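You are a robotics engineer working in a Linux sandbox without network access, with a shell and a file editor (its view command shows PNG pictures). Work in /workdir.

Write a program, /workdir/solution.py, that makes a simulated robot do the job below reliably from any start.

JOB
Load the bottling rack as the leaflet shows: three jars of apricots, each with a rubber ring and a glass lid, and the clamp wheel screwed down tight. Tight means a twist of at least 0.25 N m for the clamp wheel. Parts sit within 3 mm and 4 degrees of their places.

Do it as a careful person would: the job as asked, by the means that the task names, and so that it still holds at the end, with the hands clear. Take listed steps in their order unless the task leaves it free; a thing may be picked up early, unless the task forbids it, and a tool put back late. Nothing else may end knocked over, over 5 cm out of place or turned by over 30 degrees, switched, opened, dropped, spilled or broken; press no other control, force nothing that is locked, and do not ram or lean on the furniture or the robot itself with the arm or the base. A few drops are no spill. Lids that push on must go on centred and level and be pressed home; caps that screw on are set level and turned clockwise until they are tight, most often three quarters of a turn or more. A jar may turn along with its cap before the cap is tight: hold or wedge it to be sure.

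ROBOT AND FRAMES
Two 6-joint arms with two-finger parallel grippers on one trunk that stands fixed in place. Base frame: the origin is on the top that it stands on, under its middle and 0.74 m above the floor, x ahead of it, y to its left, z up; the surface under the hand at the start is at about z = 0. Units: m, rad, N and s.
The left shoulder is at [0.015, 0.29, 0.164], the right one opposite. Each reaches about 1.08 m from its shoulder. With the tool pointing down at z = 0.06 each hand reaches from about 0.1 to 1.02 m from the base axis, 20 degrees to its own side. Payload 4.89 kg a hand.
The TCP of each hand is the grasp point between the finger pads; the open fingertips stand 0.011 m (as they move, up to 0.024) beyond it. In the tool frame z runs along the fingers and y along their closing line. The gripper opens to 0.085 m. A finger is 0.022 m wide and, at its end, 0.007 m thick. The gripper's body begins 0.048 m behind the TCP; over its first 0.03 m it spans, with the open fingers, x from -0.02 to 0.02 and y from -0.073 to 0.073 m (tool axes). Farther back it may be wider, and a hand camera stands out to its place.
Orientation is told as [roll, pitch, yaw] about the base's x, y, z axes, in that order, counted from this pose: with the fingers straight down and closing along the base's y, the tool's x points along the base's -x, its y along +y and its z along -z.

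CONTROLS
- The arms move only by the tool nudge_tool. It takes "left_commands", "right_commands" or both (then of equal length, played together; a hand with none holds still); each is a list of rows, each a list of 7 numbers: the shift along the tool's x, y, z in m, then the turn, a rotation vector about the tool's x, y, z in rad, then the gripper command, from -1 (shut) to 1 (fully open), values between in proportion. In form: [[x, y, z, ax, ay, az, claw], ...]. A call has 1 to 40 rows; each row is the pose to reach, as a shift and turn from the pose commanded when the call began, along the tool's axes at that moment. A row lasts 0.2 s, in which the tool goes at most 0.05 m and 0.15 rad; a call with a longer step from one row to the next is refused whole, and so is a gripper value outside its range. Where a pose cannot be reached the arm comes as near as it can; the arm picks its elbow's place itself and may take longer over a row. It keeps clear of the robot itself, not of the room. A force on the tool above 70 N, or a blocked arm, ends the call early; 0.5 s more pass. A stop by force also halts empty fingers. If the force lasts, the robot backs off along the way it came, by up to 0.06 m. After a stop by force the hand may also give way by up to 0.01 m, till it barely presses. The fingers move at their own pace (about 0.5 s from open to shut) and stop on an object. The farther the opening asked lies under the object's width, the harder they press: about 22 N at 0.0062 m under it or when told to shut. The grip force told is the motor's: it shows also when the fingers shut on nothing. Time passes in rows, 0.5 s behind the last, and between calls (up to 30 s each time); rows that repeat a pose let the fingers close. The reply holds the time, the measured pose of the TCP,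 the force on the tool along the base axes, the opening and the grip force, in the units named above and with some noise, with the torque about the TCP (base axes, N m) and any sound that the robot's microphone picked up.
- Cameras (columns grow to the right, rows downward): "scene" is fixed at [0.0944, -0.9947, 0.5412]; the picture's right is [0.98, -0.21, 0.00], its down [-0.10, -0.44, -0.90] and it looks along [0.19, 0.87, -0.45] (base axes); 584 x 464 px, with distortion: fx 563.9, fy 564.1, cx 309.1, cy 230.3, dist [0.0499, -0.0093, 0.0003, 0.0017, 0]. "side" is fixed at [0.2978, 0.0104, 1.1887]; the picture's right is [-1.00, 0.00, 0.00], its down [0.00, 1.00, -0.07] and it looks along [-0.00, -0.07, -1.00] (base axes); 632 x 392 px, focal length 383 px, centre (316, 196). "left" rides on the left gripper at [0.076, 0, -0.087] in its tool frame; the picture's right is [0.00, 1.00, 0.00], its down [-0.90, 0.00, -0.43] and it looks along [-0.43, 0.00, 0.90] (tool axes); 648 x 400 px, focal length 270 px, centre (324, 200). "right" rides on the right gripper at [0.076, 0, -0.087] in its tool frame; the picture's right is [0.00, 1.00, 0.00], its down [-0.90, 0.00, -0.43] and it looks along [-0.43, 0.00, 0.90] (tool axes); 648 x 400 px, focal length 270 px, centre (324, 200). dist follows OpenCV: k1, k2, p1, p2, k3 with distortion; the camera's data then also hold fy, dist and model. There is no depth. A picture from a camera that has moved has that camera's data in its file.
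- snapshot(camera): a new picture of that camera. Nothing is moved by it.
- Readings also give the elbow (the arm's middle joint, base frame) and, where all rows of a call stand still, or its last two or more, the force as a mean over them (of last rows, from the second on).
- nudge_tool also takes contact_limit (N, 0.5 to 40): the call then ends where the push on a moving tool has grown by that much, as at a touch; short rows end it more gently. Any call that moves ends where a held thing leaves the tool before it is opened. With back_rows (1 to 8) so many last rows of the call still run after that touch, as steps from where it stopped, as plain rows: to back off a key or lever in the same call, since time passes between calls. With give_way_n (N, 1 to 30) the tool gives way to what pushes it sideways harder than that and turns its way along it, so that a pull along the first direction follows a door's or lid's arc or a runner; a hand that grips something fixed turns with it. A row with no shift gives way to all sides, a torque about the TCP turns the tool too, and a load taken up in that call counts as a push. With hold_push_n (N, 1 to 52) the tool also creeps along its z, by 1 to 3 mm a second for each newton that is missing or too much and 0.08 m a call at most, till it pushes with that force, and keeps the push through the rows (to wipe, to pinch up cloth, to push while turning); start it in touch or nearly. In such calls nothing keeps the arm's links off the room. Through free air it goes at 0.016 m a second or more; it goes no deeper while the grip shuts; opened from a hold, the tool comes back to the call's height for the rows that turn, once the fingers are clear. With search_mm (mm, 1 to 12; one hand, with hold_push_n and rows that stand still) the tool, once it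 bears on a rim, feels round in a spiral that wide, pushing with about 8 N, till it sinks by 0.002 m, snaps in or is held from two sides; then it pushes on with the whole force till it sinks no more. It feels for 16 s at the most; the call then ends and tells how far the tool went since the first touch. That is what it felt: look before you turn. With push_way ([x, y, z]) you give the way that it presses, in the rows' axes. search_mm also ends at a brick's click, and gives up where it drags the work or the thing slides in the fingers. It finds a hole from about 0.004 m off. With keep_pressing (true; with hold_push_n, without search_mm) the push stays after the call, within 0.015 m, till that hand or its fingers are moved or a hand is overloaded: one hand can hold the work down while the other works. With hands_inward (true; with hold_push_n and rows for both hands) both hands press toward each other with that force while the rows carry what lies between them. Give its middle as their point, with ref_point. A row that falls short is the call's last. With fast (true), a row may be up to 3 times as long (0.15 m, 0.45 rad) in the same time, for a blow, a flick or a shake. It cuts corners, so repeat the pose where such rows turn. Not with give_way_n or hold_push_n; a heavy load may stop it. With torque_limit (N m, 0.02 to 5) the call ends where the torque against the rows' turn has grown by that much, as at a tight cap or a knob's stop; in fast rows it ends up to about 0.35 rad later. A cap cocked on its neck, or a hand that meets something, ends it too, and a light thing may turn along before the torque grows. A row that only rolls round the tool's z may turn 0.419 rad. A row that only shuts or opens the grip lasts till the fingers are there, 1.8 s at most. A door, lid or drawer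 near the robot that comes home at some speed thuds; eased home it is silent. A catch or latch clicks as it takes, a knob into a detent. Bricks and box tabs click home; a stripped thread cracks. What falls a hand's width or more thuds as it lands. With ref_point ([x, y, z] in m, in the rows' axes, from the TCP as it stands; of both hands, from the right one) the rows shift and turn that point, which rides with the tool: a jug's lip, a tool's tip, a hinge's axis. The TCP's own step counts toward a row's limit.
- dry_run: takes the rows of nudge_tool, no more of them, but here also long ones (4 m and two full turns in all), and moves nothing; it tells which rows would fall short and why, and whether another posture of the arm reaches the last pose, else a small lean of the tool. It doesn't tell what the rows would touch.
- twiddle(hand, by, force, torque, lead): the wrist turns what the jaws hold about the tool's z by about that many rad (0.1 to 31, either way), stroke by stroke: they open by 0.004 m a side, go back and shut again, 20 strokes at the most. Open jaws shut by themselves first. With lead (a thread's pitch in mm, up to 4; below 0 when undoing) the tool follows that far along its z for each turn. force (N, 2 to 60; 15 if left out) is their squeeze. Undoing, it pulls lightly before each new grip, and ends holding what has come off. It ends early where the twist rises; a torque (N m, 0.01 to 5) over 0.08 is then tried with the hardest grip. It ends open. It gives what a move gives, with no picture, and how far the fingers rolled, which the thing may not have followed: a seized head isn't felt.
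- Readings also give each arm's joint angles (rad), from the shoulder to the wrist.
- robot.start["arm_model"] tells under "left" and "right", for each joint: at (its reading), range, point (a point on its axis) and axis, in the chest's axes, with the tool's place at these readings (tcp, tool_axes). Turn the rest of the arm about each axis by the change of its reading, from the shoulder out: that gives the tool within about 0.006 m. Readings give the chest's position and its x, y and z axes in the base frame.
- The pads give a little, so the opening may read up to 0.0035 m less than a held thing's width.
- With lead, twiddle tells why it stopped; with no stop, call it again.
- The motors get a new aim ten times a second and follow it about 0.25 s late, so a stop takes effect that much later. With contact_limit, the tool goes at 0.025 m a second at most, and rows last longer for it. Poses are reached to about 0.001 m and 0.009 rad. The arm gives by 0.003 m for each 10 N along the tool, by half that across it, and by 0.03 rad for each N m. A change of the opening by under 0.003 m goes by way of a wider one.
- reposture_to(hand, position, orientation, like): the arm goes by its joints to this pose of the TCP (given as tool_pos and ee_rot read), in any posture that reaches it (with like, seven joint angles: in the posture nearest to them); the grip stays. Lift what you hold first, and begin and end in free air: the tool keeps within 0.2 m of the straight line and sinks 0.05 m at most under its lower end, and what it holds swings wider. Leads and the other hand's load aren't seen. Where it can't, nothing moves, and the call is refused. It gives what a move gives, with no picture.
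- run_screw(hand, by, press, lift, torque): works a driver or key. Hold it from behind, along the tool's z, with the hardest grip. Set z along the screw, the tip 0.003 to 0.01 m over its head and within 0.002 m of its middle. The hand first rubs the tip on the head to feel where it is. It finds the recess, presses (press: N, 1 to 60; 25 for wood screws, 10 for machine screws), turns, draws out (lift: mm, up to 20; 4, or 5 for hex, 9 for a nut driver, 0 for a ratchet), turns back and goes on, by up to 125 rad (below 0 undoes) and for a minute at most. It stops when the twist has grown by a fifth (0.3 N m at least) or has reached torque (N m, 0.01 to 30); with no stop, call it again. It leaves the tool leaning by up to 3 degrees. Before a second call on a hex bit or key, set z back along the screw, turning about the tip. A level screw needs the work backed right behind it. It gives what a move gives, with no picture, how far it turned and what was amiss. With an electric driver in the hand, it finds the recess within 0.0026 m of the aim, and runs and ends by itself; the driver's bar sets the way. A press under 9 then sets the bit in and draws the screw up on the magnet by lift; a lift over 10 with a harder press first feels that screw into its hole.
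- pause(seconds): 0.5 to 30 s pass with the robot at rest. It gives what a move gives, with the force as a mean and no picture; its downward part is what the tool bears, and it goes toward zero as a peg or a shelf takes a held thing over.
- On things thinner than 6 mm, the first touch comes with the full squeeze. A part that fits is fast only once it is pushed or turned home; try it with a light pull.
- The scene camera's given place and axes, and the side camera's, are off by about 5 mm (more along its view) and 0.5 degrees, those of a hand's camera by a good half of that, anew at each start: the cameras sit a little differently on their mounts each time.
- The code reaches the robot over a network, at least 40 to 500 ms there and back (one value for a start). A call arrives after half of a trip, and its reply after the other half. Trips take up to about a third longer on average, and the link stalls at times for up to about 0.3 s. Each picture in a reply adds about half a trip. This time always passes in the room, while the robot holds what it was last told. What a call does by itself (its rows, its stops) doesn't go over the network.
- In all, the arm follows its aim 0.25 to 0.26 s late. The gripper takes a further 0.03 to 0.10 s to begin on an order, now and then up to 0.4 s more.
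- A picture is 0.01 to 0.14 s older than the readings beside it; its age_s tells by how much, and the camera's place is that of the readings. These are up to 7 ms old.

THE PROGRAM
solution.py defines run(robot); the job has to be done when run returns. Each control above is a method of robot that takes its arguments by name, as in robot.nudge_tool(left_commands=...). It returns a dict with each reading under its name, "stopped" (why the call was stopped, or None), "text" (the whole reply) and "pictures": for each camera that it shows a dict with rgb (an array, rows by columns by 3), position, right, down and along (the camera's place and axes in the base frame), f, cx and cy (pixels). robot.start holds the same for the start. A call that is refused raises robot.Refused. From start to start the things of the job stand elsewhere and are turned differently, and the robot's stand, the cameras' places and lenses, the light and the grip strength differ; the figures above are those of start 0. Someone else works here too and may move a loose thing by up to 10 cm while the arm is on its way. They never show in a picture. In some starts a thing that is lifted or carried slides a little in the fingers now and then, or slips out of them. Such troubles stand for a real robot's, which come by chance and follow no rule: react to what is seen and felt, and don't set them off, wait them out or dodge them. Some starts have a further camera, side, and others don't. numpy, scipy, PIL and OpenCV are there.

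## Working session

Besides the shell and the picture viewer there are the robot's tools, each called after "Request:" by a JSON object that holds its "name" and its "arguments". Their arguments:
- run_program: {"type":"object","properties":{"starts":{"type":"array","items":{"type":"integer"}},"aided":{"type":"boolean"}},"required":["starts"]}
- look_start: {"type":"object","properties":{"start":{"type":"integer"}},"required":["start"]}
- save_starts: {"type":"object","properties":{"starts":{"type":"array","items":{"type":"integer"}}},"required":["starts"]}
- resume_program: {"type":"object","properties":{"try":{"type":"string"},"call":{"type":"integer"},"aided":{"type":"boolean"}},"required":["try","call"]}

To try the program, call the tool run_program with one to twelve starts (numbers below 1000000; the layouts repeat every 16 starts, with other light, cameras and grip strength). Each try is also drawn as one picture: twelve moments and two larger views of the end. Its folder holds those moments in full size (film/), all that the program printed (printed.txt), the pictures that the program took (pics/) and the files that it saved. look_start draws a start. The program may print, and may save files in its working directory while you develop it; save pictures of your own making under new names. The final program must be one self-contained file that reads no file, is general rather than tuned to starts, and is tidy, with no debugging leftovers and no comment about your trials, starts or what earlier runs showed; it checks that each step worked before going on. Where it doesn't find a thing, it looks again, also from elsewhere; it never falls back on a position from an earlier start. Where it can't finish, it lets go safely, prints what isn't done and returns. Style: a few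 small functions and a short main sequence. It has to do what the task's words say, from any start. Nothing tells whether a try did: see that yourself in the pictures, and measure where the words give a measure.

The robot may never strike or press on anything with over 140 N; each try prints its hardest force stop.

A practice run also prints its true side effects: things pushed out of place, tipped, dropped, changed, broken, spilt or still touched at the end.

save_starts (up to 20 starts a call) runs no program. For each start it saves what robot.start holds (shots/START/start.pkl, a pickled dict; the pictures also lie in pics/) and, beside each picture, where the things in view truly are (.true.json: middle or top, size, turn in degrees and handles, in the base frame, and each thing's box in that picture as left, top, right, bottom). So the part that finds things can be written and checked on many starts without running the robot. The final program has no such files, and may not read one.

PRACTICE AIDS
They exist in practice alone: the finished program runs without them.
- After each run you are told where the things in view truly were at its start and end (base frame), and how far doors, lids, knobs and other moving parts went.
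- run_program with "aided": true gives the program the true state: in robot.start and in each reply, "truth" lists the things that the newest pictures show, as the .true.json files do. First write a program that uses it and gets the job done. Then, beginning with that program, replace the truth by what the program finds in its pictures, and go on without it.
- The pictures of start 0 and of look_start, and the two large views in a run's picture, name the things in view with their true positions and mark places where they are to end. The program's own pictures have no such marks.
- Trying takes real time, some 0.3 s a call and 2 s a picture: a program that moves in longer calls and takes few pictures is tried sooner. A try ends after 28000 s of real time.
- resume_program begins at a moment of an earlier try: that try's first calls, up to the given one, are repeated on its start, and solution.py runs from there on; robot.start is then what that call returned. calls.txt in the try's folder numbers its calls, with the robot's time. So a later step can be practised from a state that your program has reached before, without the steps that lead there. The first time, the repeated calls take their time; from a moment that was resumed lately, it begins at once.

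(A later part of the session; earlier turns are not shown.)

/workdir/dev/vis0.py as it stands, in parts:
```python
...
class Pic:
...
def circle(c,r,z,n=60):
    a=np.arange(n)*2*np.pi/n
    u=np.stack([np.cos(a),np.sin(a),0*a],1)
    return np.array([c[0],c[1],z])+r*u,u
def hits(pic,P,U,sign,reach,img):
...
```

View /workdir/dev/m.png

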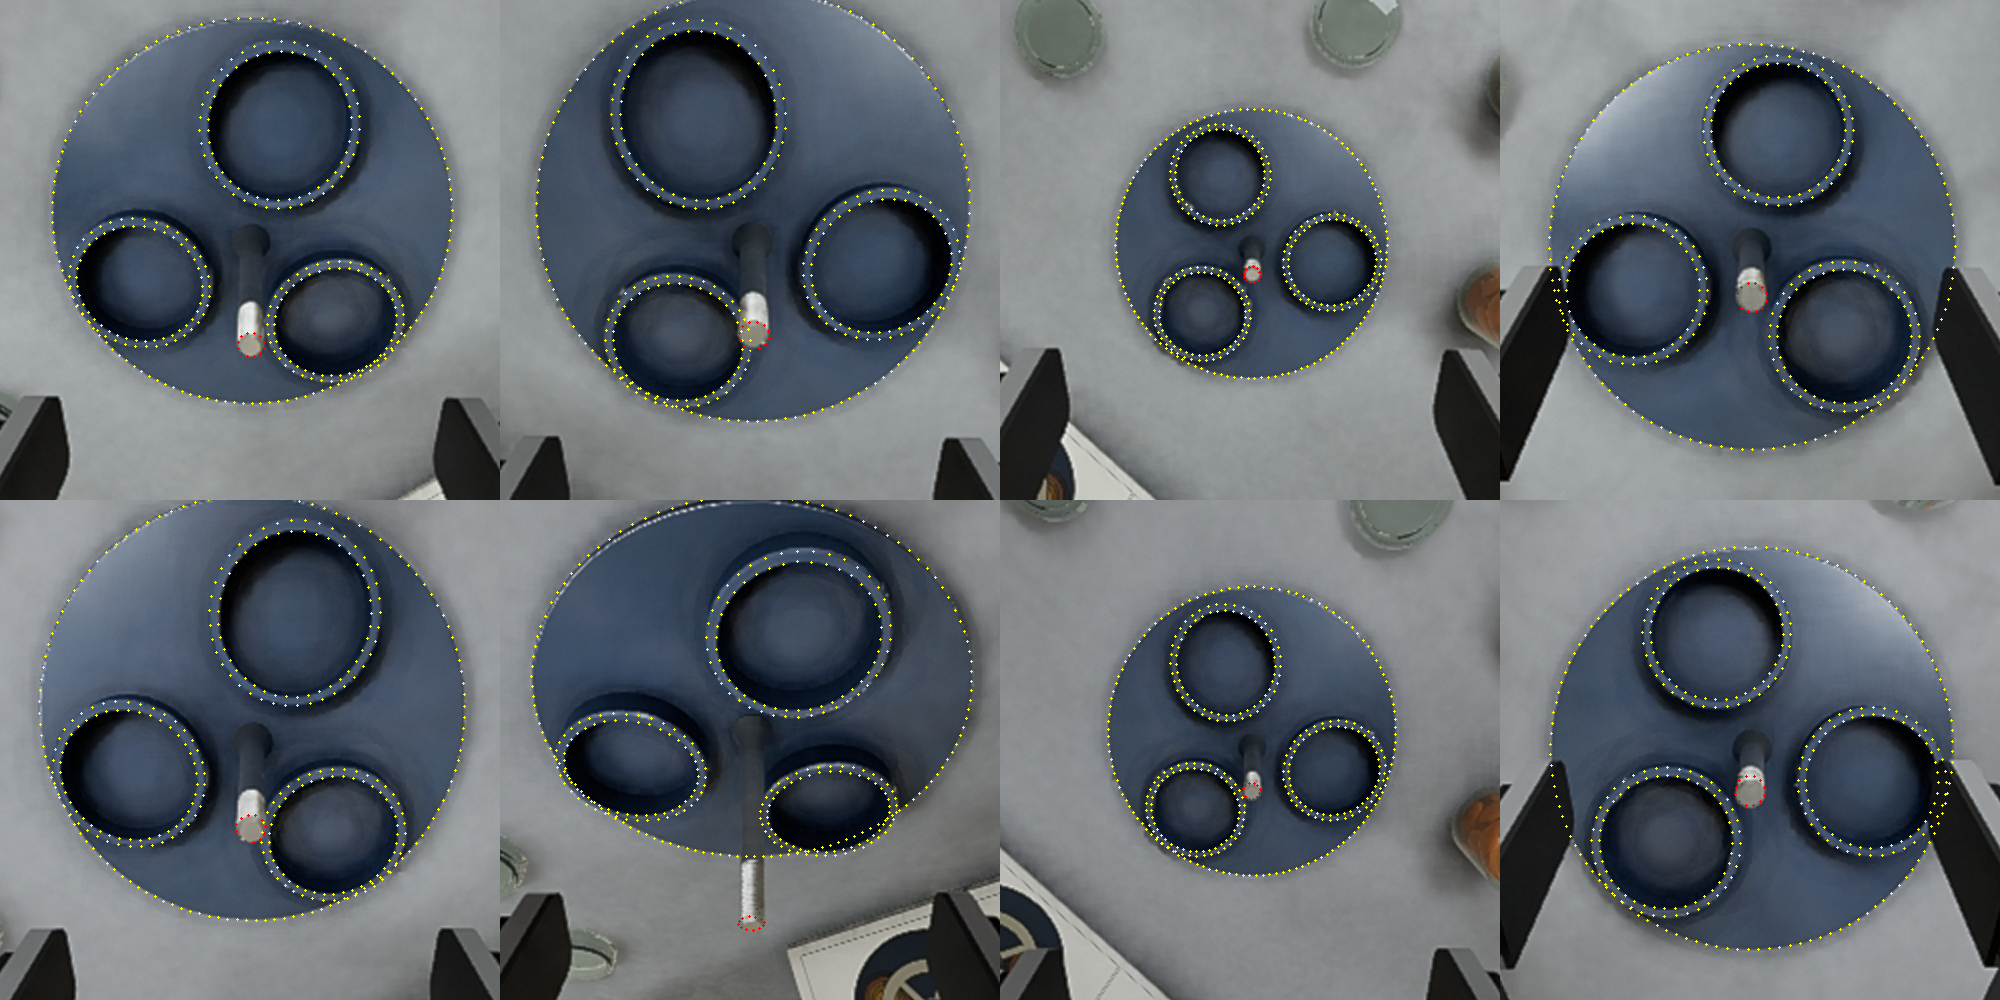

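```bash
cd /workdir; cat > dev/cal2.py <<'E'
import sys; sys.path.insert(0,'dev')
from vis0 import *
import vis0
log=pickle.load(open('runs/003_start1/calib.pkl','rb'))
class P2(Pic):
    def fix(s,e):
        Pic.fix(s,e); s.k=e[7] if len(e)>7 else 0; s.dc=e[8:10]*s.f if len(e)>8 else 0
    def px(s,P):
        q=(P-s.p)@s.A; u=q[...,:2]/q[...,2:]
        return u*(1+s.k*(u**2).sum(-1,keepdims=True))*s.ff+s.c+s.dc
pics=[(l['hand'],P2(l['pic'])) for l in log[1:]]
for l in log[1:]:
    p,R=l['pose']; A=np.array([l['pic']['right'],l['pic']['down'],l['pic']['along']]).T
    print(np.round(R.T@(l['pic']['position']-p)*1000,2), np.round(R.T@A[:,2],4), l['pic']['age_s'])
def model(x,pic):
    P,U=circle(x[:2],x[3],x[9],120)
    P[:,2]+=np.where(((pic.p-P)*U).sum(1)<0,x[4],0)
    Ps,Us,S=[P],[U],[np.ones(120)]
    for k in range(3):
        c=x[:2]+x[5]*np.array([np.cos(x[2]+k*2*np.pi/3),np.sin(x[2]+k*2*np.pi/3)])
        for r,s in((x[6],-1),(x[7],1)):
            P,U=circle(c,r,x[8]+x[9],40); Ps.append(P);Us.append(U);S.append(np.full(40,s))
    return np.vstack(Ps),np.vstack(Us),np.concatenate(S)
def setcam(x):
    for h,p in pics: p.fix(x[10:20] if h=='left' else x[20:30])
for free in ([],[6],[6,7],[6,7,8,9]):
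  x=np.r_[0.36,-0.026,0.043,0.09,0.005,0.052,0.031,0.028,0.020,0,np.zeros(20)]
  for it,reach in enumerate((10,7,5,3,2,2,1.5)):
    setcam(x); H=[]
    for h,p in pics:
        P,U,S=model(x,p); q,n,ok,b=hits(p,P,U,S,reach,p.grey)
        ok&=~((q[:,1]>235)&(np.abs(q[:,0]-324)>80))
        if it<2: ok[120:]=False
        H.append((q,n,ok))
    fixed=[b+k for k in(6,7,8,9) if k not in free for b in (10,20)]
    def res(y):
        setcam(y)
        r=[((p.px(model(y,p)[0])-q)*n).sum(1)[ok] for (h,p),(q,n,ok) in zip(pics,H)]
        return np.concatenate(r+[(y-x)*10,y[fixed]*1e5])
    o=least_squares(res,x,loss='cauchy',f_scale=max(.3,reach/5),x_scale=1e-3); x=o.x
  print(free,np.median(np.abs(o.fun)),np.round(x[:10]*1000,2)); 
  print(np.round(x[10:20]*1000,2),np.round(x[20:]*1000,2))
  setcam(x); e=[]
  for (h,p),(q,n,ok) in zip(pics,H):
    def r1(d):
        y=x.copy(); y[:3]+=d
        return ((p.px(model(y,p)[0])-q)*n).sum(1)[ok]
    o=least_squares(r1,np.zeros(3),loss='cauchy',f_scale=.3,x_scale=1e-3); e.append(o.x*1000)
  print(np.round(np.array(e)[:,:2].T,2))
E
python3 dev/cal2.py
```

```text
[ 75.85  -0.22 -87.35] [-0.4292  0.0012  0.9033] 0.04
[ 75.92  -0.14 -87.35] [-4.296e-01  7.000e-04  9.031e-01] 0.048
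[ 76.4   -0.52 -87.6 ] [-0.4292  0.0024  0.9032] 0.034
[ 76.62  -0.71 -87.15] [-0.4298  0.0027  0.9029] 0.024
[ 76.65  -0.2  -87.41] [-4.299e-01 -7.000e-04  9.029e-01] 0.033
[ 76.21   0.13 -87.15] [-4.312e-01 -4.000e-04  9.022e-01] 0.043
[ 76.16   0.2  -87.24] [-4.304e-01  9.000e-04  9.026e-01] 0.02
[ 7.588e+01 -5.000e-02 -8.770e+01] [-4.283e-01  4.000e-04  9.036e-01] 0.03
[ 75.87   0.31 -86.8 ] [-0.4306  0.001   0.9026] 0.033
[ 75.84   0.31 -86.85] [-0.4294  0.0015  0.9031] 0.031
[ 76.3   -0.63 -86.9 ] [-4.325e-01  3.000e-04  9.017e-01] 0.04
[ 76.14  -0.51 -86.88] [-4.313e-01  6.000e-04  9.021e-01] 0.03
[ 7.597e+01 -4.000e-02 -8.755e+01] [-0.4293  0.0016  0.9031] 0.039
[ 76.22   0.34 -87.  ] [-4.289e-01 -4.000e-04  9.034e-01] 0.049
[ 76.26   0.62 -87.19] [-4.288e-01 -2.000e-04  9.034e-01] 0.026
[ 75.77   0.12 -87.15] [-4.300e-01  7.000e-04  9.028e-01] 0.036
[] 0.2634433068673684 [360.1  -26.03  42.94  89.53   2.52  51.74  30.96  27.79  17.2    3.46]
[-0.67 -2.47 -1.69 -5.93 -5.5  -5.58  0.   -0.   -0.   -0.  ] [ 0.75  1.48 -5.08  9.34  2.28 -1.57 -0.    0.   -0.    0.  ]
[[-0.01 -0.03 -0.11 -0.27 -0.14  0.08  0.26 -0.01  0.1   0.06  0.24  0.28
   0.12 -0.15  0.05 -0.05]
 [-0.15 -0.1  -0.25 -0.01  0.07 -0.33 -0.4  -0.13  0.02 -0.02  0.6   0.16
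   0.3   0.21  0.25  0.18]]
[6] 0.26032962362488127 [360.1  -26.03  42.92  89.55   2.16  51.76  30.96  27.8   16.84   3.8 ]
[-0.67 -2.46 -2.03 -5.9  -5.48 -5.56  1.23 -0.   -0.   -0.  ] [ 0.72  1.34 -4.22  8.93  2.4  -1.54 -3.9   0.   -0.   -0.  ]
[[-0.01 -0.03 -0.11 -0.28 -0.13  0.1   0.26  0.    0.1   0.06  0.23  0.28
   0.11 -0.16  0.06 -0.09]
 [-0.14 -0.09 -0.26 -0.01  0.06 -0.31 -0.36 -0.14  0.03 -0.01  0.61  0.18
   0.29  0.2   0.24  0.17]]
[6, 7] 0.2605616485544841 [360.11 -26.03  42.94  89.56   2.07  51.75  30.96  27.8   16.77   3.84]
[-0.62 -2.54 -1.37 -6.18 -5.63 -5.66  0.2  -9.25 -0.   -0.  ] [ 0.77  1.39 -4.85  9.12  2.23 -1.59 -2.45  7.41 -0.   -0.  ]
[[-0.01 -0.03 -0.12 -0.27 -0.13  0.11  0.24 -0.    0.09  0.05  0.2   0.29
   0.1  -0.14  0.05 -0.09]
 [-0.14 -0.09 -0.27  0.    0.05 -0.29 -0.4  -0.14  0.03 -0.    0.64  0.17
   0.27  0.17  0.24  0.17]]
[6, 7, 8, 9] 0.25830375762758273 [360.1  -26.04  42.63  89.61   2.13  51.78  30.97  27.81  16.86   3.73]
[-0.63 -2.55 -1.37 -5.4  -7.07 -5.43 -0.22 -8.32 -1.46 -0.89] [ 0.75  1.37 -4.89  9.93 -1.61 -1.47 -2.67  7.93 -4.12 -0.89]
[[-0.01 -0.02 -0.12 -0.24 -0.14  0.12  0.23  0.    0.1   0.06  0.23  0.25
   0.11 -0.14  0.06 -0.13]
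 [-0.14 -0.09 -0.27  0.02  0.05 -0.27 -0.38 -0.11  0.02 -0.01  0.66  0.16
   0.28  0.18  0.24  0.2 ]]
```

```bash
cd /workdir; cat > dev/cal3.py <<'E'
import sys; sys.path.insert(0,'dev')
from vis0 import *
log=pickle.load(open('runs/003_start1/calib.pkl','rb'))
M=np.array([[0,1,0],[-.9030,0,-.4297],[-.4297,0,.9030]]).T
def model(x,pic):
    P,U=circle(x[:2],x[3],x[9],120)
    P[:,2]+=np.where(((pic.p-P)*U).sum(1)<0,x[4],0)
    Ps,Us,S=[P],[U],[np.ones(120)]
    for k in range(3):
        c=x[:2]+x[5]*np.array([np.cos(x[2]+k*2*np.pi/3),np.sin(x[2]+k*2*np.pi/3)])
        for r,s in((x[6],-1),(x[7],1)):
            P,U=circle(c,r,x[8]+x[9],40); Ps.append(P);Us.append(U);S.append(np.full(40,s))
    return np.vstack(Ps),np.vstack(Us),np.concatenate(S)
def setcam(x):
    for h,p in pics: p.fix(x[10:16] if h=='left' else x[16:22])
for w in (0,.5,1):
  pics=[]
  for l in log[1:]:
    d=dict(l['pic']); p,R=l['pose']; A=R@M
    d['position']=(1-w)*d['position']+w*(p+R@[.076,0,-.0872])
    for k,n in enumerate(('right','down','along')): d[n]=(1-w)*d[n]+w*A[:,k]
    pics.append((l['hand'],Pic(d)))
  x=np.r_[0.36,-0.026,0.043,0.09,0.005,0.052,0.031,0.028,0.020,0,np.zeros(12)]
  for it,reach in enumerate((10,7,5,3,2,2,1.5)):
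    setcam(x); H=[]
    for h,p in pics:
        P,U,S=model(x,p); q,n,ok,b=hits(p,P,U,S,reach,p.grey)
        ok&=~((q[:,1]>235)&(np.abs(q[:,0]-324)>80))
        if it<2: ok[120:]=False
        H.append((q,n,ok))
    def res(y):
        setcam(y)
        r=[((p.px(model(y,p)[0])-q)*n).sum(1)[ok] for (h,p),(q,n,ok) in zip(pics,H)]
        return np.concatenate(r+[(y-x)*10])
    o=least_squares(res,x,loss='cauchy',f_scale=max(.3,reach/5),x_scale=1e-3); x=o.x
  print(w,np.median(np.abs(o.fun)),np.round(x[:10]*1000,2)); 
  print(np.round(x[10:16]*1000,2),np.round(x[16:]*1000,2))
  setcam(x); e=[]
  for (h,p),(q,n,ok) in zip(pics,H):
    def r1(d):
        y=x.copy(); y[:3]+=d
        return ((p.px(model(y,p)[0])-q)*n).sum(1)[ok]
    o=least_squares(r1,np.zeros(3),loss='cauchy',f_scale=.3,x_scale=1e-3); e.append(o.x*1000)
  print(np.round(np.array(e)[:,:2].T,2))
E
python3 dev/cal3.py
```

```text
0 0.2646789701346222 [360.1  -26.03  42.94  89.53   2.52  51.74  30.96  27.79  17.2    3.46]
[-0.67 -2.47 -1.69 -5.93 -5.5  -5.58] [ 0.75  1.48 -5.08  9.34  2.28 -1.57]
[[-0.01 -0.03 -0.11 -0.27 -0.14  0.08  0.26 -0.01  0.1   0.06  0.24  0.28
   0.12 -0.15  0.05 -0.05]
 [-0.15 -0.1  -0.25 -0.01  0.07 -0.33 -0.4  -0.13  0.02 -0.02  0.6   0.16
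   0.3   0.21  0.25  0.18]]
0.5 0.22628959520858682 [360.15 -26.09  41.25  89.6    2.03  51.76  30.89  27.81  16.84   3.73]
[-0.77 -2.34 -1.72 -5.16 -5.28 -4.5 ] [ 1.07  0.8  -5.05  7.07  1.39 -0.31]
[[-0.09 -0.12 -0.02 -0.13 -0.05  0.11  0.1  -0.01  0.06  0.13 -0.    0.14
   0.05 -0.03  0.05 -0.06]
 [-0.09 -0.02 -0.1   0.03  0.06 -0.2  -0.22 -0.1  -0.12 -0.11  0.15  0.1
   0.18  0.2   0.12  0.23]]
1 0.22523798652789137 [360.21 -26.18  39.69  89.62   1.45  51.72  30.87  27.78  16.45   4.17]
[-0.81 -2.01 -1.62 -3.83 -5.32 -3.49] [ 1.37  0.52 -4.9   6.01  0.43  0.57]
[[-0.15 -0.2   0.1   0.    0.06  0.1  -0.08 -0.05  0.06  0.26 -0.25  0.06
   0.01  0.1   0.01 -0.07]
 [-0.01  0.09  0.13  0.08  0.05 -0.06  0.01 -0.05 -0.24 -0.18 -0.17  0.06
   0.11  0.14 -0.06  0.21]]
```

```bash
cd /workdir; cat > dev/mot.py <<'E'
import numpy as np, pickle
from scipy.spatial.transform import Rotation as Rot

def wrap(a): return (a + np.pi) % (2 * np.pi) - np.pi
def unit(a): return np.array([np.cos(a), np.sin(a)])
def frame(position, rotation=np.eye(3)):
    T = np.eye(4); T[:3, :3], T[:3, 3] = rotation, position
    return T
def tool_pose(position, yaw, pitch=0.0, roll=0.0):
    return frame(position, Rot.from_euler("xyz", [roll, pitch, yaw]).as_matrix() @ np.diag([-1.0, 1.0, -1.0]))
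def yaw_pitch(T):
    _, pitch, yaw = Rot.from_matrix(T[:3, :3] @ np.diag([-1.0, 1.0, -1.0])).as_euler("xyz")
    return yaw, pitch
def raised(T, dz): return frame([0, 0, dz]) @ T
def backed(T, d): return T @ frame([0, 0, -d])
def carry(T, P): return P @ T[:3, :3].T + T[:3, 3]
WRIST = 0.242
class Arm:
    def __init__(self, robot, name):
        self.robot, self.name, self.reply = robot, name, robot.start
        self.side = 1 if name == "left" else -1
        self.base = np.add(robot.start["chest position"], robot.start["arm_model"][name]["point"][0])[:2]
        self.opening = 0.085; self.parked=False
    def read(self, what): return self.reply[f"{self.name}_{what}"]
    @property
    def pose(self):
        roll, pitch, yaw = self.read("ee_rot")
        return tool_pose(self.read("tool_pos"), yaw, pitch, roll)
    def polar(self, T):
        x, y = backed(T, WRIST)[:2, 3] - self.base
        r, bearing = np.hypot(x, y), np.arctan2(y, x)
        yaw, pitch = yaw_pitch(T)
        heading = bearing + self.side * np.arcsin(min(1.0, 0.133 / r))
        return np.array([r, bearing, T[2, 3], wrap(yaw - heading), pitch])
    def from_polar(self, r, bearing, z, twist, pitch):
        yaw = bearing + self.side * np.arcsin(min(1.0, 0.133 / r)) + twist
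        T = backed(tool_pose([*(self.base + r * unit(bearing)), 0], yaw, pitch), -WRIST)
        T[2, 3] = z
        return T
    def route(self, goal, height, start=None):
        a, b = self.polar(self.pose if start is None else start), self.polar(goal)
        a[2], b[2] = max(a[2], height), max(b[2], height)
        n = 2 + int(max(abs(b - a)[[1, 3]]) / 0.25)
        return [self.from_polar(*q) for q in np.linspace(a, b, n)] + [goal]
    def commands(self, poses):
        back = np.linalg.inv(self.pose)
        rows = [back @ T for T in poses]
        return {f"{self.name}_commands": [[*D[:3, 3].tolist(), *Rot.from_matrix(D[:3, :3]).as_rotvec().tolist(), self.opening / 0.0425 - 1] for D in rows]}
    def reaches(self, poses):
        t=self.robot.dry_run(**self.commands(poses))
        self.why=t['text']
        return "every row is in reach" in t
    def move(self, poses, step=0.04, rest=1, **options):
        rows, last = [], self.pose
        for T in poses:
            shift, turn = T[:3, 3] - last[:3, 3], Rot.from_matrix(last[:3, :3].T @ T[:3, :3]).as_rotvec()
            n = 1 + int(max(np.linalg.norm(shift) / step, np.linalg.norm(turn) / 0.14))
            rows += [frame(last[:3, 3] + shift * k, last[:3, :3] @ Rot.from_rotvec(turn * k).as_matrix()) for k in np.arange(1, n + 1) / n]
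            last = T
        rows += rows[-1:] * rest
        for k in range(0, len(rows), 20):
            self.reply = self.robot.nudge_tool(**self.commands(rows[k:k + 20]), **options)
            if self.reply["stopped"]: return False
        return True
    def settle(self, goal):
        for _ in range(4):
            D = np.linalg.inv(self.pose) @ goal
            if np.linalg.norm(D[:3, 3]) < 0.00025 and Rot.from_matrix(D[:3, :3]).magnitude() < 0.004: break
            self.move([goal])
    def grip(self, opening):
        self.opening = opening
        self.move([self.pose], rest=2)
        return self.read("grip_width")
    def park(self):
        if not self.parked:
            self.move(self.route(self.from_polar(0.4, self.side*2.4, 0.36, 0, 0), 0.36))
        self.parked=True
    def show(self, tag):
        print(f"{self.reply['time_s']:6.1f} {tag}: {self.name} pos {self.read('tool_pos')} rot {self.read('ee_rot')} F {self.read('wrist_force')} T {self.read('ft_torque')} w {self.read('grip_width')} gf {self.read('finger_force')} stop {self.reply['stopped']}",
          {k:v for k,v in self.reply.items() if not k.startswith(('left','right','chest')) and k not in('stopped','text','time_s','truth','pictures')})
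def tip(w): return 0.011 + 0.057 * (np.sqrt(1 - ((w - 0.0098) / 0.114) ** 2) - 0.7516)
def hand_points(w):
    slabs = [(tip(w), 0.011, w / 2 + 0.007), (0.0, 0.011, w / 2 + 0.012), (-0.02, 0.016, w / 2 + 0.028)]
    P = [[x, s * y, z] for z, hx, hy in slabs for x in (-hx, 0, hx) for y in (w / 2, hy) for s in (-1, 1)]
    P += [[x, y, z] for z in (-0.048, -0.063, -0.078) for x in (-0.02, 0.02) for y in np.linspace(-0.073, 0.073, 13)]
    P += [[*(0.045 * unit(a)), z] for z in np.arange(-0.085, -0.3, -0.03) for a in np.arange(12) * np.pi / 6]
    P += [[x, y, z] for x in (0.055, 0.08, 0.105) for y in (-0.025, 0, 0.025) for z in (-0.072, -0.11)]
    return np.array(P)
def clearance(T, w, posts):
    P = carry(T, hand_points(w))[:, None]
    posts = np.array(posts)
    side = np.linalg.norm(P[..., :2] - posts[:, :2], axis=2) - posts[:, 2]
    return np.maximum(side, P[..., 2] - posts[:, 3]).min()
E
cat > dev/ex3.py <<'E'
N={'jar':'jar of apricots','ring':'rubber ring','lid':'glass lid','wheel':'clamp wheel','stand':'iron jar stand'}
SIZE={'jar':(.027,.068),'ring':(.027,.02),'lid':(.027,.014),'wheel':(.059,.036),'stand':(.09,.02)}
LOG=[]
def snap(A,tag):
    s=A.robot.snapshot(camera=A.name)
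    LOG.append(dict(hand=A.name,tag=tag,pose=A.pose,w=A.read('grip_width'),pic=s['pictures'][A.name],truth=s['truth']))
    return s['truth']
def near(tr,kind,xy):
    c=[t for t in tr if t['name']==N[kind]]
    return min(c,key=lambda t:np.linalg.norm(np.array(t['centre'][:2])-xy))
def choose(arms,all_arms,goal_of,w,posts,yaws,pitches,height):
    C=[]
    for A in arms:
        for pitch in pitches:
            for yaw in yaws:
                T=goal_of(yaw,pitch); r,b,z,tw,_=A.polar(T)
                if not(0.275<r<0.88) or abs(tw)>2.6: continue
                cl=min(clearance(T,w,posts),clearance(backed(T,.05),w,posts))
                if cl<0.003: continue
                C.append((3*pitch+0.15*abs(tw)+40*max(0,0.02-cl)+0.5*r,A,T,cl))
    C.sort(key=lambda c:c[0])
    fails=[]
    for cost,A,T,cl in C:
        y,p=yaw_pitch(T)
        if any(B is A and abs(p-p2)<.01 and abs(wrap(y-y2))<0.5 for B,y2,p2 in fails): continue
        for B in all_arms:
            if B is not A: B.park()
        if A.reaches(A.route(backed(T,.06),.36 if A.parked else height)+[T]):
            print('chosen',A.name,np.round(A.polar(T),2),'cl',round(cl,3),'fails',len(fails)); return A,T
        print('   no',A.name,np.round(A.polar(T),2),A.why[:150])
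        fails.append((A,y,p))
    raise RuntimeError('none')
def travel(A,T,h):
    A.move(A.route(T,.36 if A.parked else h)); A.parked=False
def run(robot):
  try: main(robot)
  finally: pickle.dump(LOG,open('log.pkl','wb'))
def main(robot):
    arms=[Arm(robot,'left'),Arm(robot,'right')]
    tr=robot.start['truth']
    loose=[(k,np.array(t['centre'][:2]),np.radians(t['yaw'])) for k in('jar','ring','lid','wheel') for t in tr if t['name']==N[k]]
    st=near(tr,'stand',np.zeros(2)); filled=[]
    A=arms[0]; arms[1].park()
    travel(A,tool_pose([.42,.42,.12],0),.3)
    for w in (.085,.054,.034):
        A.grip(w); A.move([tool_pose([.40,.44,.035],0)]); A.move([tool_pose([.40,.44,0],0)],step=.002,contact_limit=3); A.show(f'touch {w} model {tip(w):.4f}')
        A.move([tool_pose([.40,.44,.035],0)])
    G=tool_pose([.40,.44,.1],0)
    for k in range(4): A.move([G]); A.show('settle')
    def posts(skip=None):
        c=st['centre'][:2]
        P=[[*xy,*SIZE[k]] for k,xy,_ in loose if xy is not skip]+[[*c,.09,.02],[*c,.005,.1]]+[[*f,.027,.085] for f in filled]
        for B in arms: P+=[[*B.base,.075,.1],[*B.base,.06,.24]]
        return P
    count={}
    while loose:
        kind,xy,ryaw=loose[0]; k=count.get(kind,0); count[kind]=k+1
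        width={'wheel':.034}.get(kind,.054); foot={'ring':.017}.get(kind,0)
        tipz={'jar':.026,'ring':-.0015,'lid':.003,'wheel':.018}[kind]; wopen=width+.018
        def grasp(c,z,yaw,pitch):
            return backed(tool_pose([*c,z+tipz+(.011*np.sin(pitch) if kind=='lid' else 0)],yaw,pitch),tip(width))
        yaws=np.arange(24)*np.pi/12 if kind!='ring' else [ryaw+a+b for a in(0,np.pi) for b in(0,-.3,.3,-.6,.6)]
        A,T=choose(arms,arms,lambda y,p:grasp(xy,foot,y,p),wopen,posts(xy),yaws,(0,.2,.35,.5,.65,.8),.16)
        A.opening=.085; travel(A,backed(T,.06),.16)
        for _ in range(2):
            t=near(snap(A,f'pre {kind}'),kind,xy); c=np.array(t['centre'][:2])
            T=grasp(c,foot,*yaw_pitch(T)); moved=np.linalg.norm(c-xy)>.005; xy[:]=c
            if not moved: break
            print('MOVED'); travel(A,backed(T,.06),.16)
        A.opening=wopen; A.move([backed(T,.02)]); A.move([T],step=.01); A.settle(T); A.show('at '+kind)
        A.grip(0); A.show('gripped')
        held=np.linalg.inv(A.pose)@frame([*xy,foot]); pitch=yaw_pitch(T)[1]
        loose.pop(0)
        A.move([raised(T,.05)],step=.015); A.show('lifted'); t=near(snap(A,f'held {kind}'),kind,xy); print('   truth',t['centre'],t['tilt'])
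        def seat():
            c=np.array(st['centre'][:2]); a=np.radians(st['yaw']+90)+k*2*np.pi/3
            return (c,a) if kind=='wheel' else (c+.052*unit(a),a)
        zs={'jar':.006,'ring':.065,'lid':.068,'wheel':.090}[kind]
        c,a=seat()
        if kind!='jar' and kind!='wheel': c=filled[k]
        yaws=np.arange(24)*np.pi/12 if kind=='wheel' else [a+u+b for u in(0,np.pi) for b in(0,-.3,.3,-.6,.6)]
        ps=[p for p in posts() if kind=='jar' or np.linalg.norm(np.array(p[:2])-c)>.01]
        _,P=choose([A],arms,lambda y,p:grasp(c,zs,y,p),wopen,ps,yaws,(pitch,),.17)
        travel(A,raised(P,.06),.17)
        tr=snap(A,f'over {kind}'); st=near(tr,'stand',np.zeros(2)); c,a=seat()
        if kind in('ring','lid'):
            c=np.array(near(tr,'jar',c)['centre'][:2]); print('jar truth',c,'filled',filled[k])
            if np.linalg.norm(c-filled[k])<.001: c=filled[k]
        P=grasp(c,zs,*yaw_pitch(P))
        A.move([raised(P,.06)]); A.move([raised(P,.018)],step=.02); A.settle(raised(P,.018)); snap(A,f'close {kind}'); A.show('close'); print('   goal',P[:3,3].round(4))
        A.move([raised(P,-.008)],step=.002,contact_limit=3); A.show('touch')
        print('   foot',(A.pose@held)[:3,3].round(4)); t=near(snap(A,f'down {kind}'),kind,c); print('   truth',t['centre'],t['tilt'])
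        if kind=='wheel': break
        if kind=='jar': filled.append((A.pose@held)[:2,3])
        A.grip(wopen); A.move([backed(A.pose,.06)],step=.02); A.opening=.085; A.move([A.pose])
        t=near(snap(A,f'after {kind}'),kind,c); print('   truth after',t['centre'],t['tilt'])
E
cat dev/mot.py dev/ex3.py > solution.py
```

```text
(no output)
```

Request:
{"name": "run_program", "arguments": {"starts": [2], "aided": true}}

```text
start 2: the program ran to its end; ended at 420 s after 294 calls; force stops 0; side effects: bt clamp is still touched; picture: runs/004_start2/film.png
truly, at the start (base frame, m): iron jar stand middle [0.304, -0.002, 0.05], turned -45.0 degrees; jar of apricots middle [0.281, 0.485, 0.034], turned -59.0 degrees; rubber ring middle [0.222, -0.207, 0.019], turned -93.0 degrees; glass lid middle [0.316, -0.402, 0.007], turned -129.0 degrees; jar of apricots middle [0.454, 0.333, 0.034], turned -151.0 degrees; rubber ring middle [0.218, -0.292, 0.019], turned -93.0 degrees; glass lid middle [0.416, -0.468, 0.007], turned 125.0 degrees; jar of apricots middle [0.402, 0.172, 0.034], turned -85.0 degrees; rubber ring middle [0.214, -0.377, 0.019], turned -93.0 degrees; glass lid middle [0.332, -0.287, 0.007], turned -131.0 degrees; clamp wheel middle [0.168, 0.234, 0.018], turned -127.0 degrees; leaflet middle [0.581, -0.009, 0.133], turned -99.0 degrees
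truly, at the end (base frame, m): iron jar stand middle [0.304, -0.002, 0.05], turned -46.0 degrees; jar of apricots middle [0.341, 0.034, 0.04], turned -90.0 degrees; rubber ring middle [0.34, 0.035, 0.068], turned -7.0 degrees; glass lid middle [0.341, 0.035, 0.076], turned -41.0 degrees; jar of apricots middle [0.254, 0.01, 0.04], turned 176.0 degrees; rubber ring middle [0.254, 0.011, 0.068], turned -68.0 degrees; glass lid middle [0.437, -0.449, 0.007], turned 114.0 degrees; jar of apricots middle [0.317, -0.052, 0.04], turned -121.0 degrees; rubber ring middle [0.317, -0.052, 0.068], turned -23.0 degrees; glass lid middle [0.317, -0.052, 0.076], turned -44.0 degrees; clamp wheel middle [0.304, -0.002, 0.106], turned -158.0 degrees; leaflet middle [0.581, -0.009, 0.133], turned -99.0 degrees; ring rest middle [0.218, -0.292, 0.009], turned -93.0 degrees
ipped: right pos [0.3315, -0.2866, 0.024] rot [0.003, 0.0, 0.0] F [0.5, -0.2, 0.2] T [0.0, -0.02, -0.01] w 0.0537 gf 42.4 stop None {}
 370.1 lifted: right pos [0.3331, -0.287, 0.0741] rot [-0.005, -0.002, 0.0] F [0.8, 0.5, -0.5] T [-0.02, 0.02, -0.01] w 0.0537 gf 42.1 stop None {}
   truth [0.333, -0.287, 0.057] 1
chosen right [0.45 0.96 0.09 0.87 0.  ] cl 0.025 fails 0
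jar truth [ 0.317 -0.052] filled [ 0.31553125 -0.05219585]
 383.1 close: right pos [0.3166, -0.0519, 0.1102] rot [-0.005, 0.002, 1.536] F [-0.8, 0.1, -0.1] T [-0.02, 0.01, 0.03] w 0.0537 gf 42.4 stop None {}
   goal [ 0.317  -0.052   0.0917]
 386.5 touch: right pos [0.3174, -0.0517, 0.093] rot [-0.005, 0.002, 1.527] F [1.0, -0.2, 0.8] T [0.01, 0.02, 0.0] w 0.0537 gf 42.6 stop stopped in row 11 (right hand): the force on the tool changed by as much as was asked; the commanded pose now lies on the row's line, as far along as the tool got {'stopped in row 11 (right hand)': "the force on the tool changed by as much as was asked; the commanded pose now lies on the row's line, as far along as the tool got"}
   foot [ 0.318  -0.0513  0.069 ]
   truth [0.317, -0.051, 0.076] 1
   truth after [0.317, -0.051, 0.076] 0
chosen right [0.66 1.41 0.04 0.1  0.  ] cl 0.079 fails 0
 404.4 at wheel: right pos [0.1681, 0.2336, 0.0414] rot [0.0, -0.003, 1.309] F [-0.8, 0.2, -0.2] T [0.0, 0.0, 0.0] w 0.0524 gf 0.1 stop None {}
 406.0 gripped: right pos [0.168, 0.2337, 0.0415] rot [0.007, -0.004, 1.311] F [-0.3, 0.0, 0.9] T [-0.01, 0.0, -0.02] w 0.0356 gf 42.3 stop None {}
 407.8 lifted: right pos [0.1672, 0.2337, 0.0915] rot [-0.005, 0.002, 1.311] F [0.5, -0.3, -1.6] T [-0.01, -0.01, 0.0] w 0.0356 gf 42.6 stop None {}
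   truth [0.167, 0.234, 0.068] 1
chosen right [0.48 1.04 0.13 0.02 0.  ] cl 0.026 fails 0
 416.2 close: right pos [0.3039, -0.0021, 0.15] rot [0.002, 0.002, 0.786] F [0.2, 0.5, -1.6] T [0.01, -0.01, -0.03] w 0.0356 gf 42.9 stop None {}
   goal [ 0.304  -0.002   0.1319]
 419.9 touch: right pos [0.3042, -0.0024, 0.1292] rot [0.002, 0.002, 0.786] F [1.2, 0.6, -2.3] T [0.01, -0.01, 0.03] w 0.0356 gf 42.6 stop stopped in row 12 (right hand): the force on the tool changed by as much as was asked; the commanded pose now lies on the row's line, as far along as the tool got {'stopped in row 12 (right hand)': "the force on the tool changed by as much as was asked; the commanded pose now lies on the row's line, as far along as the tool got"}
   foot [ 0.3043 -0.0025  0.0877]
   truth [0.304, -0.002, 0.106] 0
```

```bash
cd /workdir; cat runs/004*/printed.txt | cut -c1-260
```

```text
  20.9 touch 0.085 model 0.0110: left pos [0.4, 0.4394, 0.011] rot [0.0, -0.005, 0.004] F [0.1, 0.0, 0.8] T [0.01, 0.02, 0.02] w 0.0848 gf 0.2 stop stopped in row 14 (left hand): the force on the tool changed by as much as was asked; the commanded pose now lie
  27.5 touch 0.054 model 0.0207: left pos [0.4009, 0.4398, 0.0203] rot [0.0, -0.005, 0.004] F [0.8, 0.2, 0.2] T [0.02, -0.03, 0.02] w 0.0544 gf 0.2 stop stopped in row 9 (left hand): the force on the tool changed by as much as was asked; the commanded pose now
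  34.0 touch 0.034 model 0.0239: left pos [0.3992, 0.4409, 0.0233] rot [0.0, 0.002, 0.004] F [-1.5, 0.0, 0.5] T [-0.04, 0.01, 0.0] w 0.0341 gf 0.1 stop stopped in row 9 (left hand): the force on the tool changed by as much as was asked; the commanded pose now 
  36.6 settle: left pos [0.4002, 0.4395, 0.101] rot [0.0, 0.0, 0.003] F [-1.0, -0.1, 0.3] T [-0.02, 0.02, -0.04] w 0.0341 gf 0.1 stop None {}
  37.8 settle: left pos [0.4002, 0.4398, 0.0999] rot [0.0, 0.002, 0.003] F [0.3, -0.3, -0.2] T [-0.01, 0.03, 0.01] w 0.0341 gf 0.0 stop None {}
  39.0 settle: left pos [0.4003, 0.4407, 0.1001] rot [0.0, 0.002, -0.005] F [-0.4, 0.0, 0.6] T [0.03, 0.0, 0.03] w 0.0341 gf 0.1 stop None {}
  40.2 settle: left pos [0.3999, 0.4398, 0.0996] rot [0.0, -0.007, 0.004] F [-0.4, -0.4, 0.2] T [0.01, 0.0, 0.01] w 0.0341 gf 0.1 stop None {}
chosen left [ 0.28  0.38  0.05 -0.09  0.2 ] cl 0.071 fails 0
  51.7 at jar: left pos [0.2837, 0.4877, 0.0468] rot [0.0, 0.201, 0.782] F [-1.0, -0.2, 0.8] T [0.05, 0.01, 0.02] w 0.0724 gf 0.1 stop None {}
  53.3 gripped: left pos [0.284, 0.4877, 0.0458] rot [0.005, 0.196, 0.787] F [0.3, -0.7, -0.3] T [0.0, 0.0, -0.02] w 0.0542 gf 42.2 stop None {}
  55.1 lifted: left pos [0.2829, 0.4878, 0.098] rot [-0.002, 0.199, 0.787] F [0.1, -0.1, -2.1] T [0.01, 0.01, 0.01] w 0.0542 gf 42.9 stop None {}
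   truth [0.28, 0.485, 0.086] 0
chosen left [ 0.5  -0.85  0.05  0.76  0.2 ] cl 0.014 fails 0
  68.7 close: left pos [0.3449, 0.0353, 0.0711] rot [-0.007, 0.199, 0.185] F [0.3, 0.1, -1.5] T [0.02, 0.0, 0.02] w 0.0535 gf 41.4 stop None {}
   goal [0.3448 0.0355 0.0523]
  71.1 touch: left pos [0.3444, 0.0356, 0.0629] rot [-0.005, 0.199, 0.185] F [0.5, -0.1, -2.4] T [-0.01, -0.02, 0.03] w 0.0535 gf 40.6 stop stopped in row 6 (left hand): the force on the tool changed by as much as was asked; the commanded pose now lies on the 
   foot [0.3403 0.0346 0.0171]
   truth [0.34, 0.035, 0.051] 1
   truth after [0.341, 0.035, 0.04] 0
chosen left [ 0.4  -0.22  0.05 -0.12  0.  ] cl 0.067 fails 0
MOVED
  87.8 at jar: left pos [0.4129, 0.3031, 0.0468] rot [-0.002, 0.002, 0.0] F [0.8, 0.8, -0.1] T [-0.01, 0.02, -0.02] w 0.0726 gf 0.1 stop None {}
  89.4 gripped: left pos [0.4129, 0.3031, 0.047] rot [-0.002, 0.002, 0.0] F [0.6, -0.3, 0.2] T [0.02, -0.03, 0.01] w 0.054 gf 42.6 stop None {}
  91.2 lifted: left pos [0.4128, 0.3032, 0.0968] rot [-0.002, 0.002, 0.0] F [-0.1, -0.1, -1.4] T [-0.02, -0.01, -0.01] w 0.054 gf 43.4 stop None {}
   truth [0.413, 0.303, 0.084] 0
chosen left [ 0.45 -1.13  0.05  0.27  0.  ] cl 0.016 fails 0
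 104.0 close: left pos [0.2539, 0.0112, 0.0708] rot [0.0, 0.002, -0.56] F [-0.5, -0.6, -2.2] T [0.03, 0.0, -0.01] w 0.0538 gf 41.6 stop None {}
   goal [0.2538 0.0115 0.0527]
 107.5 touch: left pos [0.254, 0.0107, 0.0537] rot [0.0, 0.002, -0.56] F [-0.1, 0.8, -2.2] T [0.0, 0.01, 0.02] w 0.0538 gf 41.7 stop stopped in row 12 (left hand): the force on the tool changed by as much as was asked; the commanded pose now lies on the row's 
   foot [0.2541 0.0106 0.0067]
   truth [0.254, 0.01, 0.04] 0
   truth after [0.254, 0.01, 0.04] 0
chosen left [ 0.42 -0.63  0.05  0.05  0.  ] cl 0.047 fails 0
 124.9 at jar: left pos [0.4023, 0.1721, 0.0468] rot [0.0, 0.0, -0.264] F [0.2, 0.0, 0.2] T [0.0, -0.01, 0.01] w 0.0726 gf 0.1 stop None {}
 126.5 gripped: left pos [0.4025, 0.1728, 0.0471] rot [0.0, -0.002, -0.264] F [1.9, -0.8, -0.5] T [-0.02, 0.02, -0.01] w 0.0539 gf 43.1 stop None {}
 128.3 lifted: left pos [0.4016, 0.1723, 0.0955] rot [0.0, 0.0, -0.264] F [-0.2, -0.1, -1.9] T [0.02, -0.01, 0.0] w 0.0539 gf 42.9 stop None {}
   truth [0.402, 0.172, 0.082] 0
chosen left [ 0.54 -1.07  0.05 -0.19  0.  ] cl 0.016 fails 0
 140.2 close: left pos [0.3168, -0.0515, 0.071] rot [-0.003, 0.002, -1.002] F [0.4, -0.1, -1.4] T [-0.01, -0.02, 0.01] w 0.053 gf 40.7 stop None {}
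   goal [ 0.3175 -0.0522  0.0527]
 142.1 touch: left pos [0.3167, -0.052, 0.0699] rot [-0.004, 0.002, -1.004] F [0.8, 0.0, -1.4] T [0.0, 0.0, 0.01] w 0.053 gf 40.9 stop stopped in row 3 (left hand): the force on the tool changed by as much as was asked; the commanded pose now lies on the row's
   foot [ 0.3155 -0.0522  0.0228]
   truth [0.317, -0.052, 0.051] 0
   truth after [0.317, -0.052, 0.04] 0
chosen left [ 0.65 -1.32  0.04  0.09  0.  ] cl 0.032 fails 0
 158.8 at ring: left pos [0.2211, -0.2066, 0.0361] rot [0.007, 0.0, -1.026] F [-0.6, -0.2, 0.0] T [0.01, -0.05, 0.01] w 0.0724 gf 0.0 stop None {}
 160.4 gripped: left pos [0.2212, -0.2066, 0.0363] rot [0.007, 0.0, -1.026] F [0.7, -0.9, -0.5] T [0.01, 0.01, 0.0] w 0.0538 gf 42.5 stop None {}
 162.2 lifted: left pos [0.2222, -0.207, 0.0867] rot [0.0, 0.002, -1.018] F [0.1, 0.1, 0.2] T [-0.01, 0.01, -0.04] w 0.0538 gf 42.4 stop None {}
   truth [0.222, -0.207, 0.07] 4
chosen left [ 0.48 -0.94  0.08  1.14  0.  ] cl 0.019 fails 0
jar truth [0.341 0.035] filled [0.34034746 0.03459897]
 175.7 close: left pos [0.3399, 0.0354, 0.1029] rot [-0.002, 0.004, 0.482] F [-0.7, 0.1, 1.1] T [0.04, -0.01, -0.01] w 0.0538 gf 43.0 stop None {}
   goal [0.3403 0.0346 0.0842]
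 179.1 touch: left pos [0.3398, 0.0351, 0.0862] rot [-0.002, 0.004, 0.484] F [-0.7, -0.7, 0.6] T [0.02, 0.01, 0.0] w 0.0538 gf 43.0 stop stopped in row 10 (left hand): the force on the tool changed by as much as was asked; the commanded pose now lies on the ro
   foot [0.3403 0.0357 0.0669]
   truth [0.34, 0.035, 0.069] 4
   truth after [0.34, 0.035, 0.068] 0
chosen left [ 0.73 -1.35  0.04  0.15  0.  ] cl 0.032 fails 0
 197.2 at ring: left pos [0.2174, -0.2921, 0.036] rot [-0.005, 0.0, -1.021] F [-0.3, -0.5, 0.8] T [-0.01, 0.02, -0.03] w 0.0723 gf 0.0 stop None {}
 198.8 gripped: left pos [0.2173, -0.292, 0.0361] rot [-0.005, 0.0, -1.021] F [-0.4, 0.3, 0.1] T [0.04, -0.02, 0.01] w 0.0534 gf 42.9 stop None {}
 200.6 lifted: left pos [0.2182, -0.2911, 0.0864] rot [0.005, 0.002, -1.03] F [0.5, 0.1, 0.1] T [0.0, -0.02, -0.02] w 0.0534 gf 42.6 stop None {}
   truth [0.218, -0.291, 0.07] 4
chosen left [ 0.45 -1.13  0.08  0.27  0.  ] cl 0.019 fails 0
jar truth [0.254 0.01 ] filled [0.25408154 0.0106418 ]
 212.8 close: left pos [0.2539, 0.0104, 0.1014] rot [0.0, 0.002, -0.557] F [-0.1, -0.8, 0.0] T [0.01, -0.02, 0.04] w 0.0534 gf 42.1 stop None {}
   goal [0.2541 0.0106 0.0842]
 216.1 touch: left pos [0.254, 0.0105, 0.0859] rot [0.003, -0.005, -0.566] F [0.2, 0.3, 0.3] T [0.02, -0.03, 0.02] w 0.0534 gf 42.6 stop stopped in row 10 (left hand): the force on the tool changed by as much as was asked; the commanded pose now lies on the ro
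   foot [0.2548 0.0109 0.0668]
   truth [0.254, 0.011, 0.069] 4
   truth after [0.254, 0.011, 0.068] 0
chosen left [ 0.81 -1.38  0.04 -1.01  0.  ] cl 0.03 fails 0
 233.5 at ring: left pos [0.2141, -0.3769, 0.036] rot [0.003, 0.002, -2.222] F [0.0, 0.1, 0.7] T [-0.01, -0.01, -0.01] w 0.0723 gf 0.1 stop None {}
 235.1 gripped: left pos [0.2137, -0.3769, 0.0361] rot [0.003, 0.002, -2.222] F [0.1, -0.5, -0.3] T [0.01, -0.01, 0.0] w 0.0536 gf 42.9 stop None {}
 236.9 lifted: left pos [0.215, -0.3769, 0.0877] rot [-0.002, -0.003, -2.222] F [0.3, -0.8, -0.1] T [0.0, 0.0, -0.01] w 0.0536 gf 42.3 stop None {}
   truth [0.215, -0.377, 0.07] 3
chosen left [ 0.54 -1.07  0.08 -0.18  0.  ] cl 0.019 fails 0
jar truth [ 0.317 -0.052] filled [ 0.31553125 -0.05219585]
 249.8 close: left pos [0.3163, -0.0519, 0.1018] rot [0.0, 0.001, -1.009] F [0.1, 0.0, 0.3] T [0.01, -0.01, 0.0] w 0.0536 gf 42.4 stop None {}
   goal [ 0.317  -0.052   0.0842]
 253.2 touch: left pos [0.3173, -0.052, 0.0858] rot [0.0, 0.001, -1.009] F [-0.5, -0.2, 0.4] T [0.01, -0.02, 0.0] w 0.0536 gf 43.2 stop stopped in row 11 (left hand): the force on the tool changed by as much as was asked; the commanded pose now lies on the row
   foot [ 0.3175 -0.0518  0.0667]
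   truth [0.317, -0.052, 0.069] 3
   truth after [0.317, -0.052, 0.068] 0
chosen left [ 0.86 -1.27  0.02  0.07  0.  ] cl 0.049 fails 0
 270.9 at lid: left pos [0.3154, -0.4017, 0.024] rot [-0.002, -0.005, -1.044] F [-0.8, 0.0, -0.2] T [0.02, -0.02, -0.01] w 0.0727 gf 0.1 stop None {}
 273.0 gripped: left pos [0.3156, -0.402, 0.0242] rot [0.003, 0.002, -1.049] F [-0.4, 0.1, 3.1] T [0.02, -0.03, 0.01] w 0.0536 gf 42.5 stop None {}
 274.8 lifted: left pos [0.3151, -0.4016, 0.0726] rot [0.003, 0.002, -1.049] F [-0.5, 0.7, -0.6] T [-0.02, -0.02, 0.02] w 0.0536 gf 42.3 stop None {}
   truth [0.315, -0.402, 0.056] 0
chosen left [ 0.48 -0.94  0.09  1.14  0.  ] cl 0.027 fails 0
jar truth [0.341 0.035] filled [0.34034746 0.03459897]
 288.4 close: left pos [0.3405, 0.0348, 0.1093] rot [-0.005, 0.0, 0.486] F [-0.6, 0.2, -1.1] T [-0.01, -0.02, 0.07] w 0.0536 gf 43.0 stop None {}
   goal [0.3403 0.0346 0.0917]
 291.6 touch: left pos [0.3406, 0.0355, 0.093] rot [-0.004, 0.0, 0.486] F [-0.2, 1.1, -0.3] T [0.02, 0.05, 0.02] w 0.0536 gf 43.0 stop stopped in row 10 (left hand): the force on the tool changed by as much as was asked; the commanded pose now lies on the row'
   foot [0.3407 0.0358 0.0688]
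   truth [0.341, 0.036, 0.076] 0
   truth after [0.341, 0.036, 0.076] 0
chosen right [ 0.36 -0.13  0.02 -0.01  0.  ] cl 0.082 fails 0
 329.2 at lid: right pos [0.4156, -0.4674, 0.0236] rot [0.003, -0.005, -0.524] F [-0.2, 0.7, -0.1] T [0.0, -0.01, 0.05] w 0.072 gf 0.1 stop None {}
 330.8 gripped: right pos [0.4165, -0.4674, 0.0238] rot [0.002, -0.003, -0.524] F [0.0, 0.0, 0.2] T [-0.02, 0.02, 0.05] w 0.0537 gf 42.5 stop None {}
 332.6 lifted: right pos [0.416, -0.468, 0.0737] rot [0.002, -0.003, -0.524] F [-0.1, 0.3, -0.6] T [0.0, 0.01, -0.01] w 0.0537 gf 42.3 stop None {}
   truth [0.416, -0.468, 0.057] 0
chosen right [ 0.47  1.15  0.09 -0.82  0.  ] cl 0.024 fails 0
jar truth [0.254 0.01 ] filled [0.25408154 0.0106418 ]
 345.8 close: right pos [0.2537, 0.0107, 0.1098] rot [0.0, 0.002, 0.044] F [0.4, 0.1, -0.4] T [0.05, 0.01, 0.01] w 0.0 gf 34.2 stop None {}
   goal [0.2541 0.0106 0.0917]
 348.7 touch: right pos [0.2547, 0.0117, 0.0978] rot [0.0, 0.0, 0.04] F [0.7, 0.4, 0.2] T [0.01, 0.0, 0.0] w 0.0 gf 34.8 stop stopped in row 8 (right hand): the force on the tool changed by as much as was asked; the commanded pose now lies on the row's line, a
   foot [0.2545 0.0109 0.074 ]
   truth [0.341, 0.036, 0.076] 0
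   truth after [0.341, 0.036, 0.076] 0
chosen right [0.3  0.45 0.02 0.   0.  ] cl 0.122 fails 0
 366.7 at lid: right pos [0.3315, -0.2866, 0.0238] rot [0.003, 0.0, 0.0] F [0.4, -0.2, -0.2] T [0.01, -0.02, -0.02] w 0.0722 gf 0.0 stop None {}
 368.3 gripped: right pos [0.3315, -0.2866, 0.024] rot [0.003, 0.0, 0.0] F [0.5, -0.2, 0.2] T [0.0, -0.02, -0.01] w 0.0537 gf 42.4 stop None {}
 370.1 lifted: right pos [0.3331, -0.287, 0.0741] rot [-0.005, -0.002, 0.0] F [0.8, 0.5, -0.5] T [-0.02, 0.02, -0.01] w 0.0537 gf 42.1 stop None {}
   truth [0.333, -0.287, 0.057] 1
chosen right [0.45 0.96 0.09 0.87 0.  ] cl 0.025 fails 0
jar truth [ 0.317 -0.052] filled [ 0.31553125 -0.05219585]
 383.1 close: right pos [0.3166, -0.0519, 0.1102] rot [-0.005, 0.002, 1.536] F [-0.8, 0.1, -0.1] T [-0.02, 0.01, 0.03] w 0.0537 gf 42.4 stop None {}
   goal [ 0.317  -0.052   0.0917]
 386.5 touch: right pos [0.3174, -0.0517, 0.093] rot [-0.005, 0.002, 1.527] F [1.0, -0.2, 0.8] T [0.01, 0.02, 0.0] w 0.0537 gf 42.6 stop stopped in row 11 (right hand): the force on the tool changed by as much as was asked; the commanded pose now lies on the r
   foot [ 0.318  -0.0513  0.069 ]
   truth [0.317, -0.051, 0.076] 1
   truth after [0.317, -0.051, 0.076] 0
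chosen right [0.66 1.41 0.04 0.1  0.  ] cl 0.079 fails 0
 404.4 at wheel: right pos [0.1681, 0.2336, 0.0414] rot [0.0, -0.003, 1.309] F [-0.8, 0.2, -0.2] T [0.0, 0.0, 0.0] w 0.0524 gf 0.1 stop None {}
 406.0 gripped: right pos [0.168, 0.2337, 0.0415] rot [0.007, -0.004, 1.311] F [-0.3, 0.0, 0.9] T [-0.01, 0.0, -0.02] w 0.0356 gf 42.3 stop None {}
 407.8 lifted: right pos [0.1672, 0.2337, 0.0915] rot [-0.005, 0.002, 1.311] F [0.5, -0.3, -1.6] T [-0.01, -0.01, 0.0] w 0.0356 gf 42.6 stop None {}
   truth [0.167, 0.234, 0.068] 1
chosen right [0.48 1.04 0.13 0.02 0.  ] cl 0.026 fails 0
 416.2 close: right pos [0.3039, -0.0021, 0.15] rot [0.002, 0.002, 0.786] F [0.2, 0.5, -1.6] T [0.01, -0.01, -0.03] w 0.0356 gf 42.9 stop None {}
   goal [ 0.304  -0.002   0.1319]
 419.9 touch: right pos [0.3042, -0.0024, 0.1292] rot [0.002, 0.002, 0.786] F [1.2, 0.6, -2.3] T [0.01, -0.01, 0.03] w 0.0356 gf 42.6 stop stopped in row 12 (right hand): the force on the tool changed by as much as was asked; the commanded pose now lies on the
   foot [ 0.3043 -0.0025  0.0877]
   truth [0.304, -0.002, 0.106] 0
```

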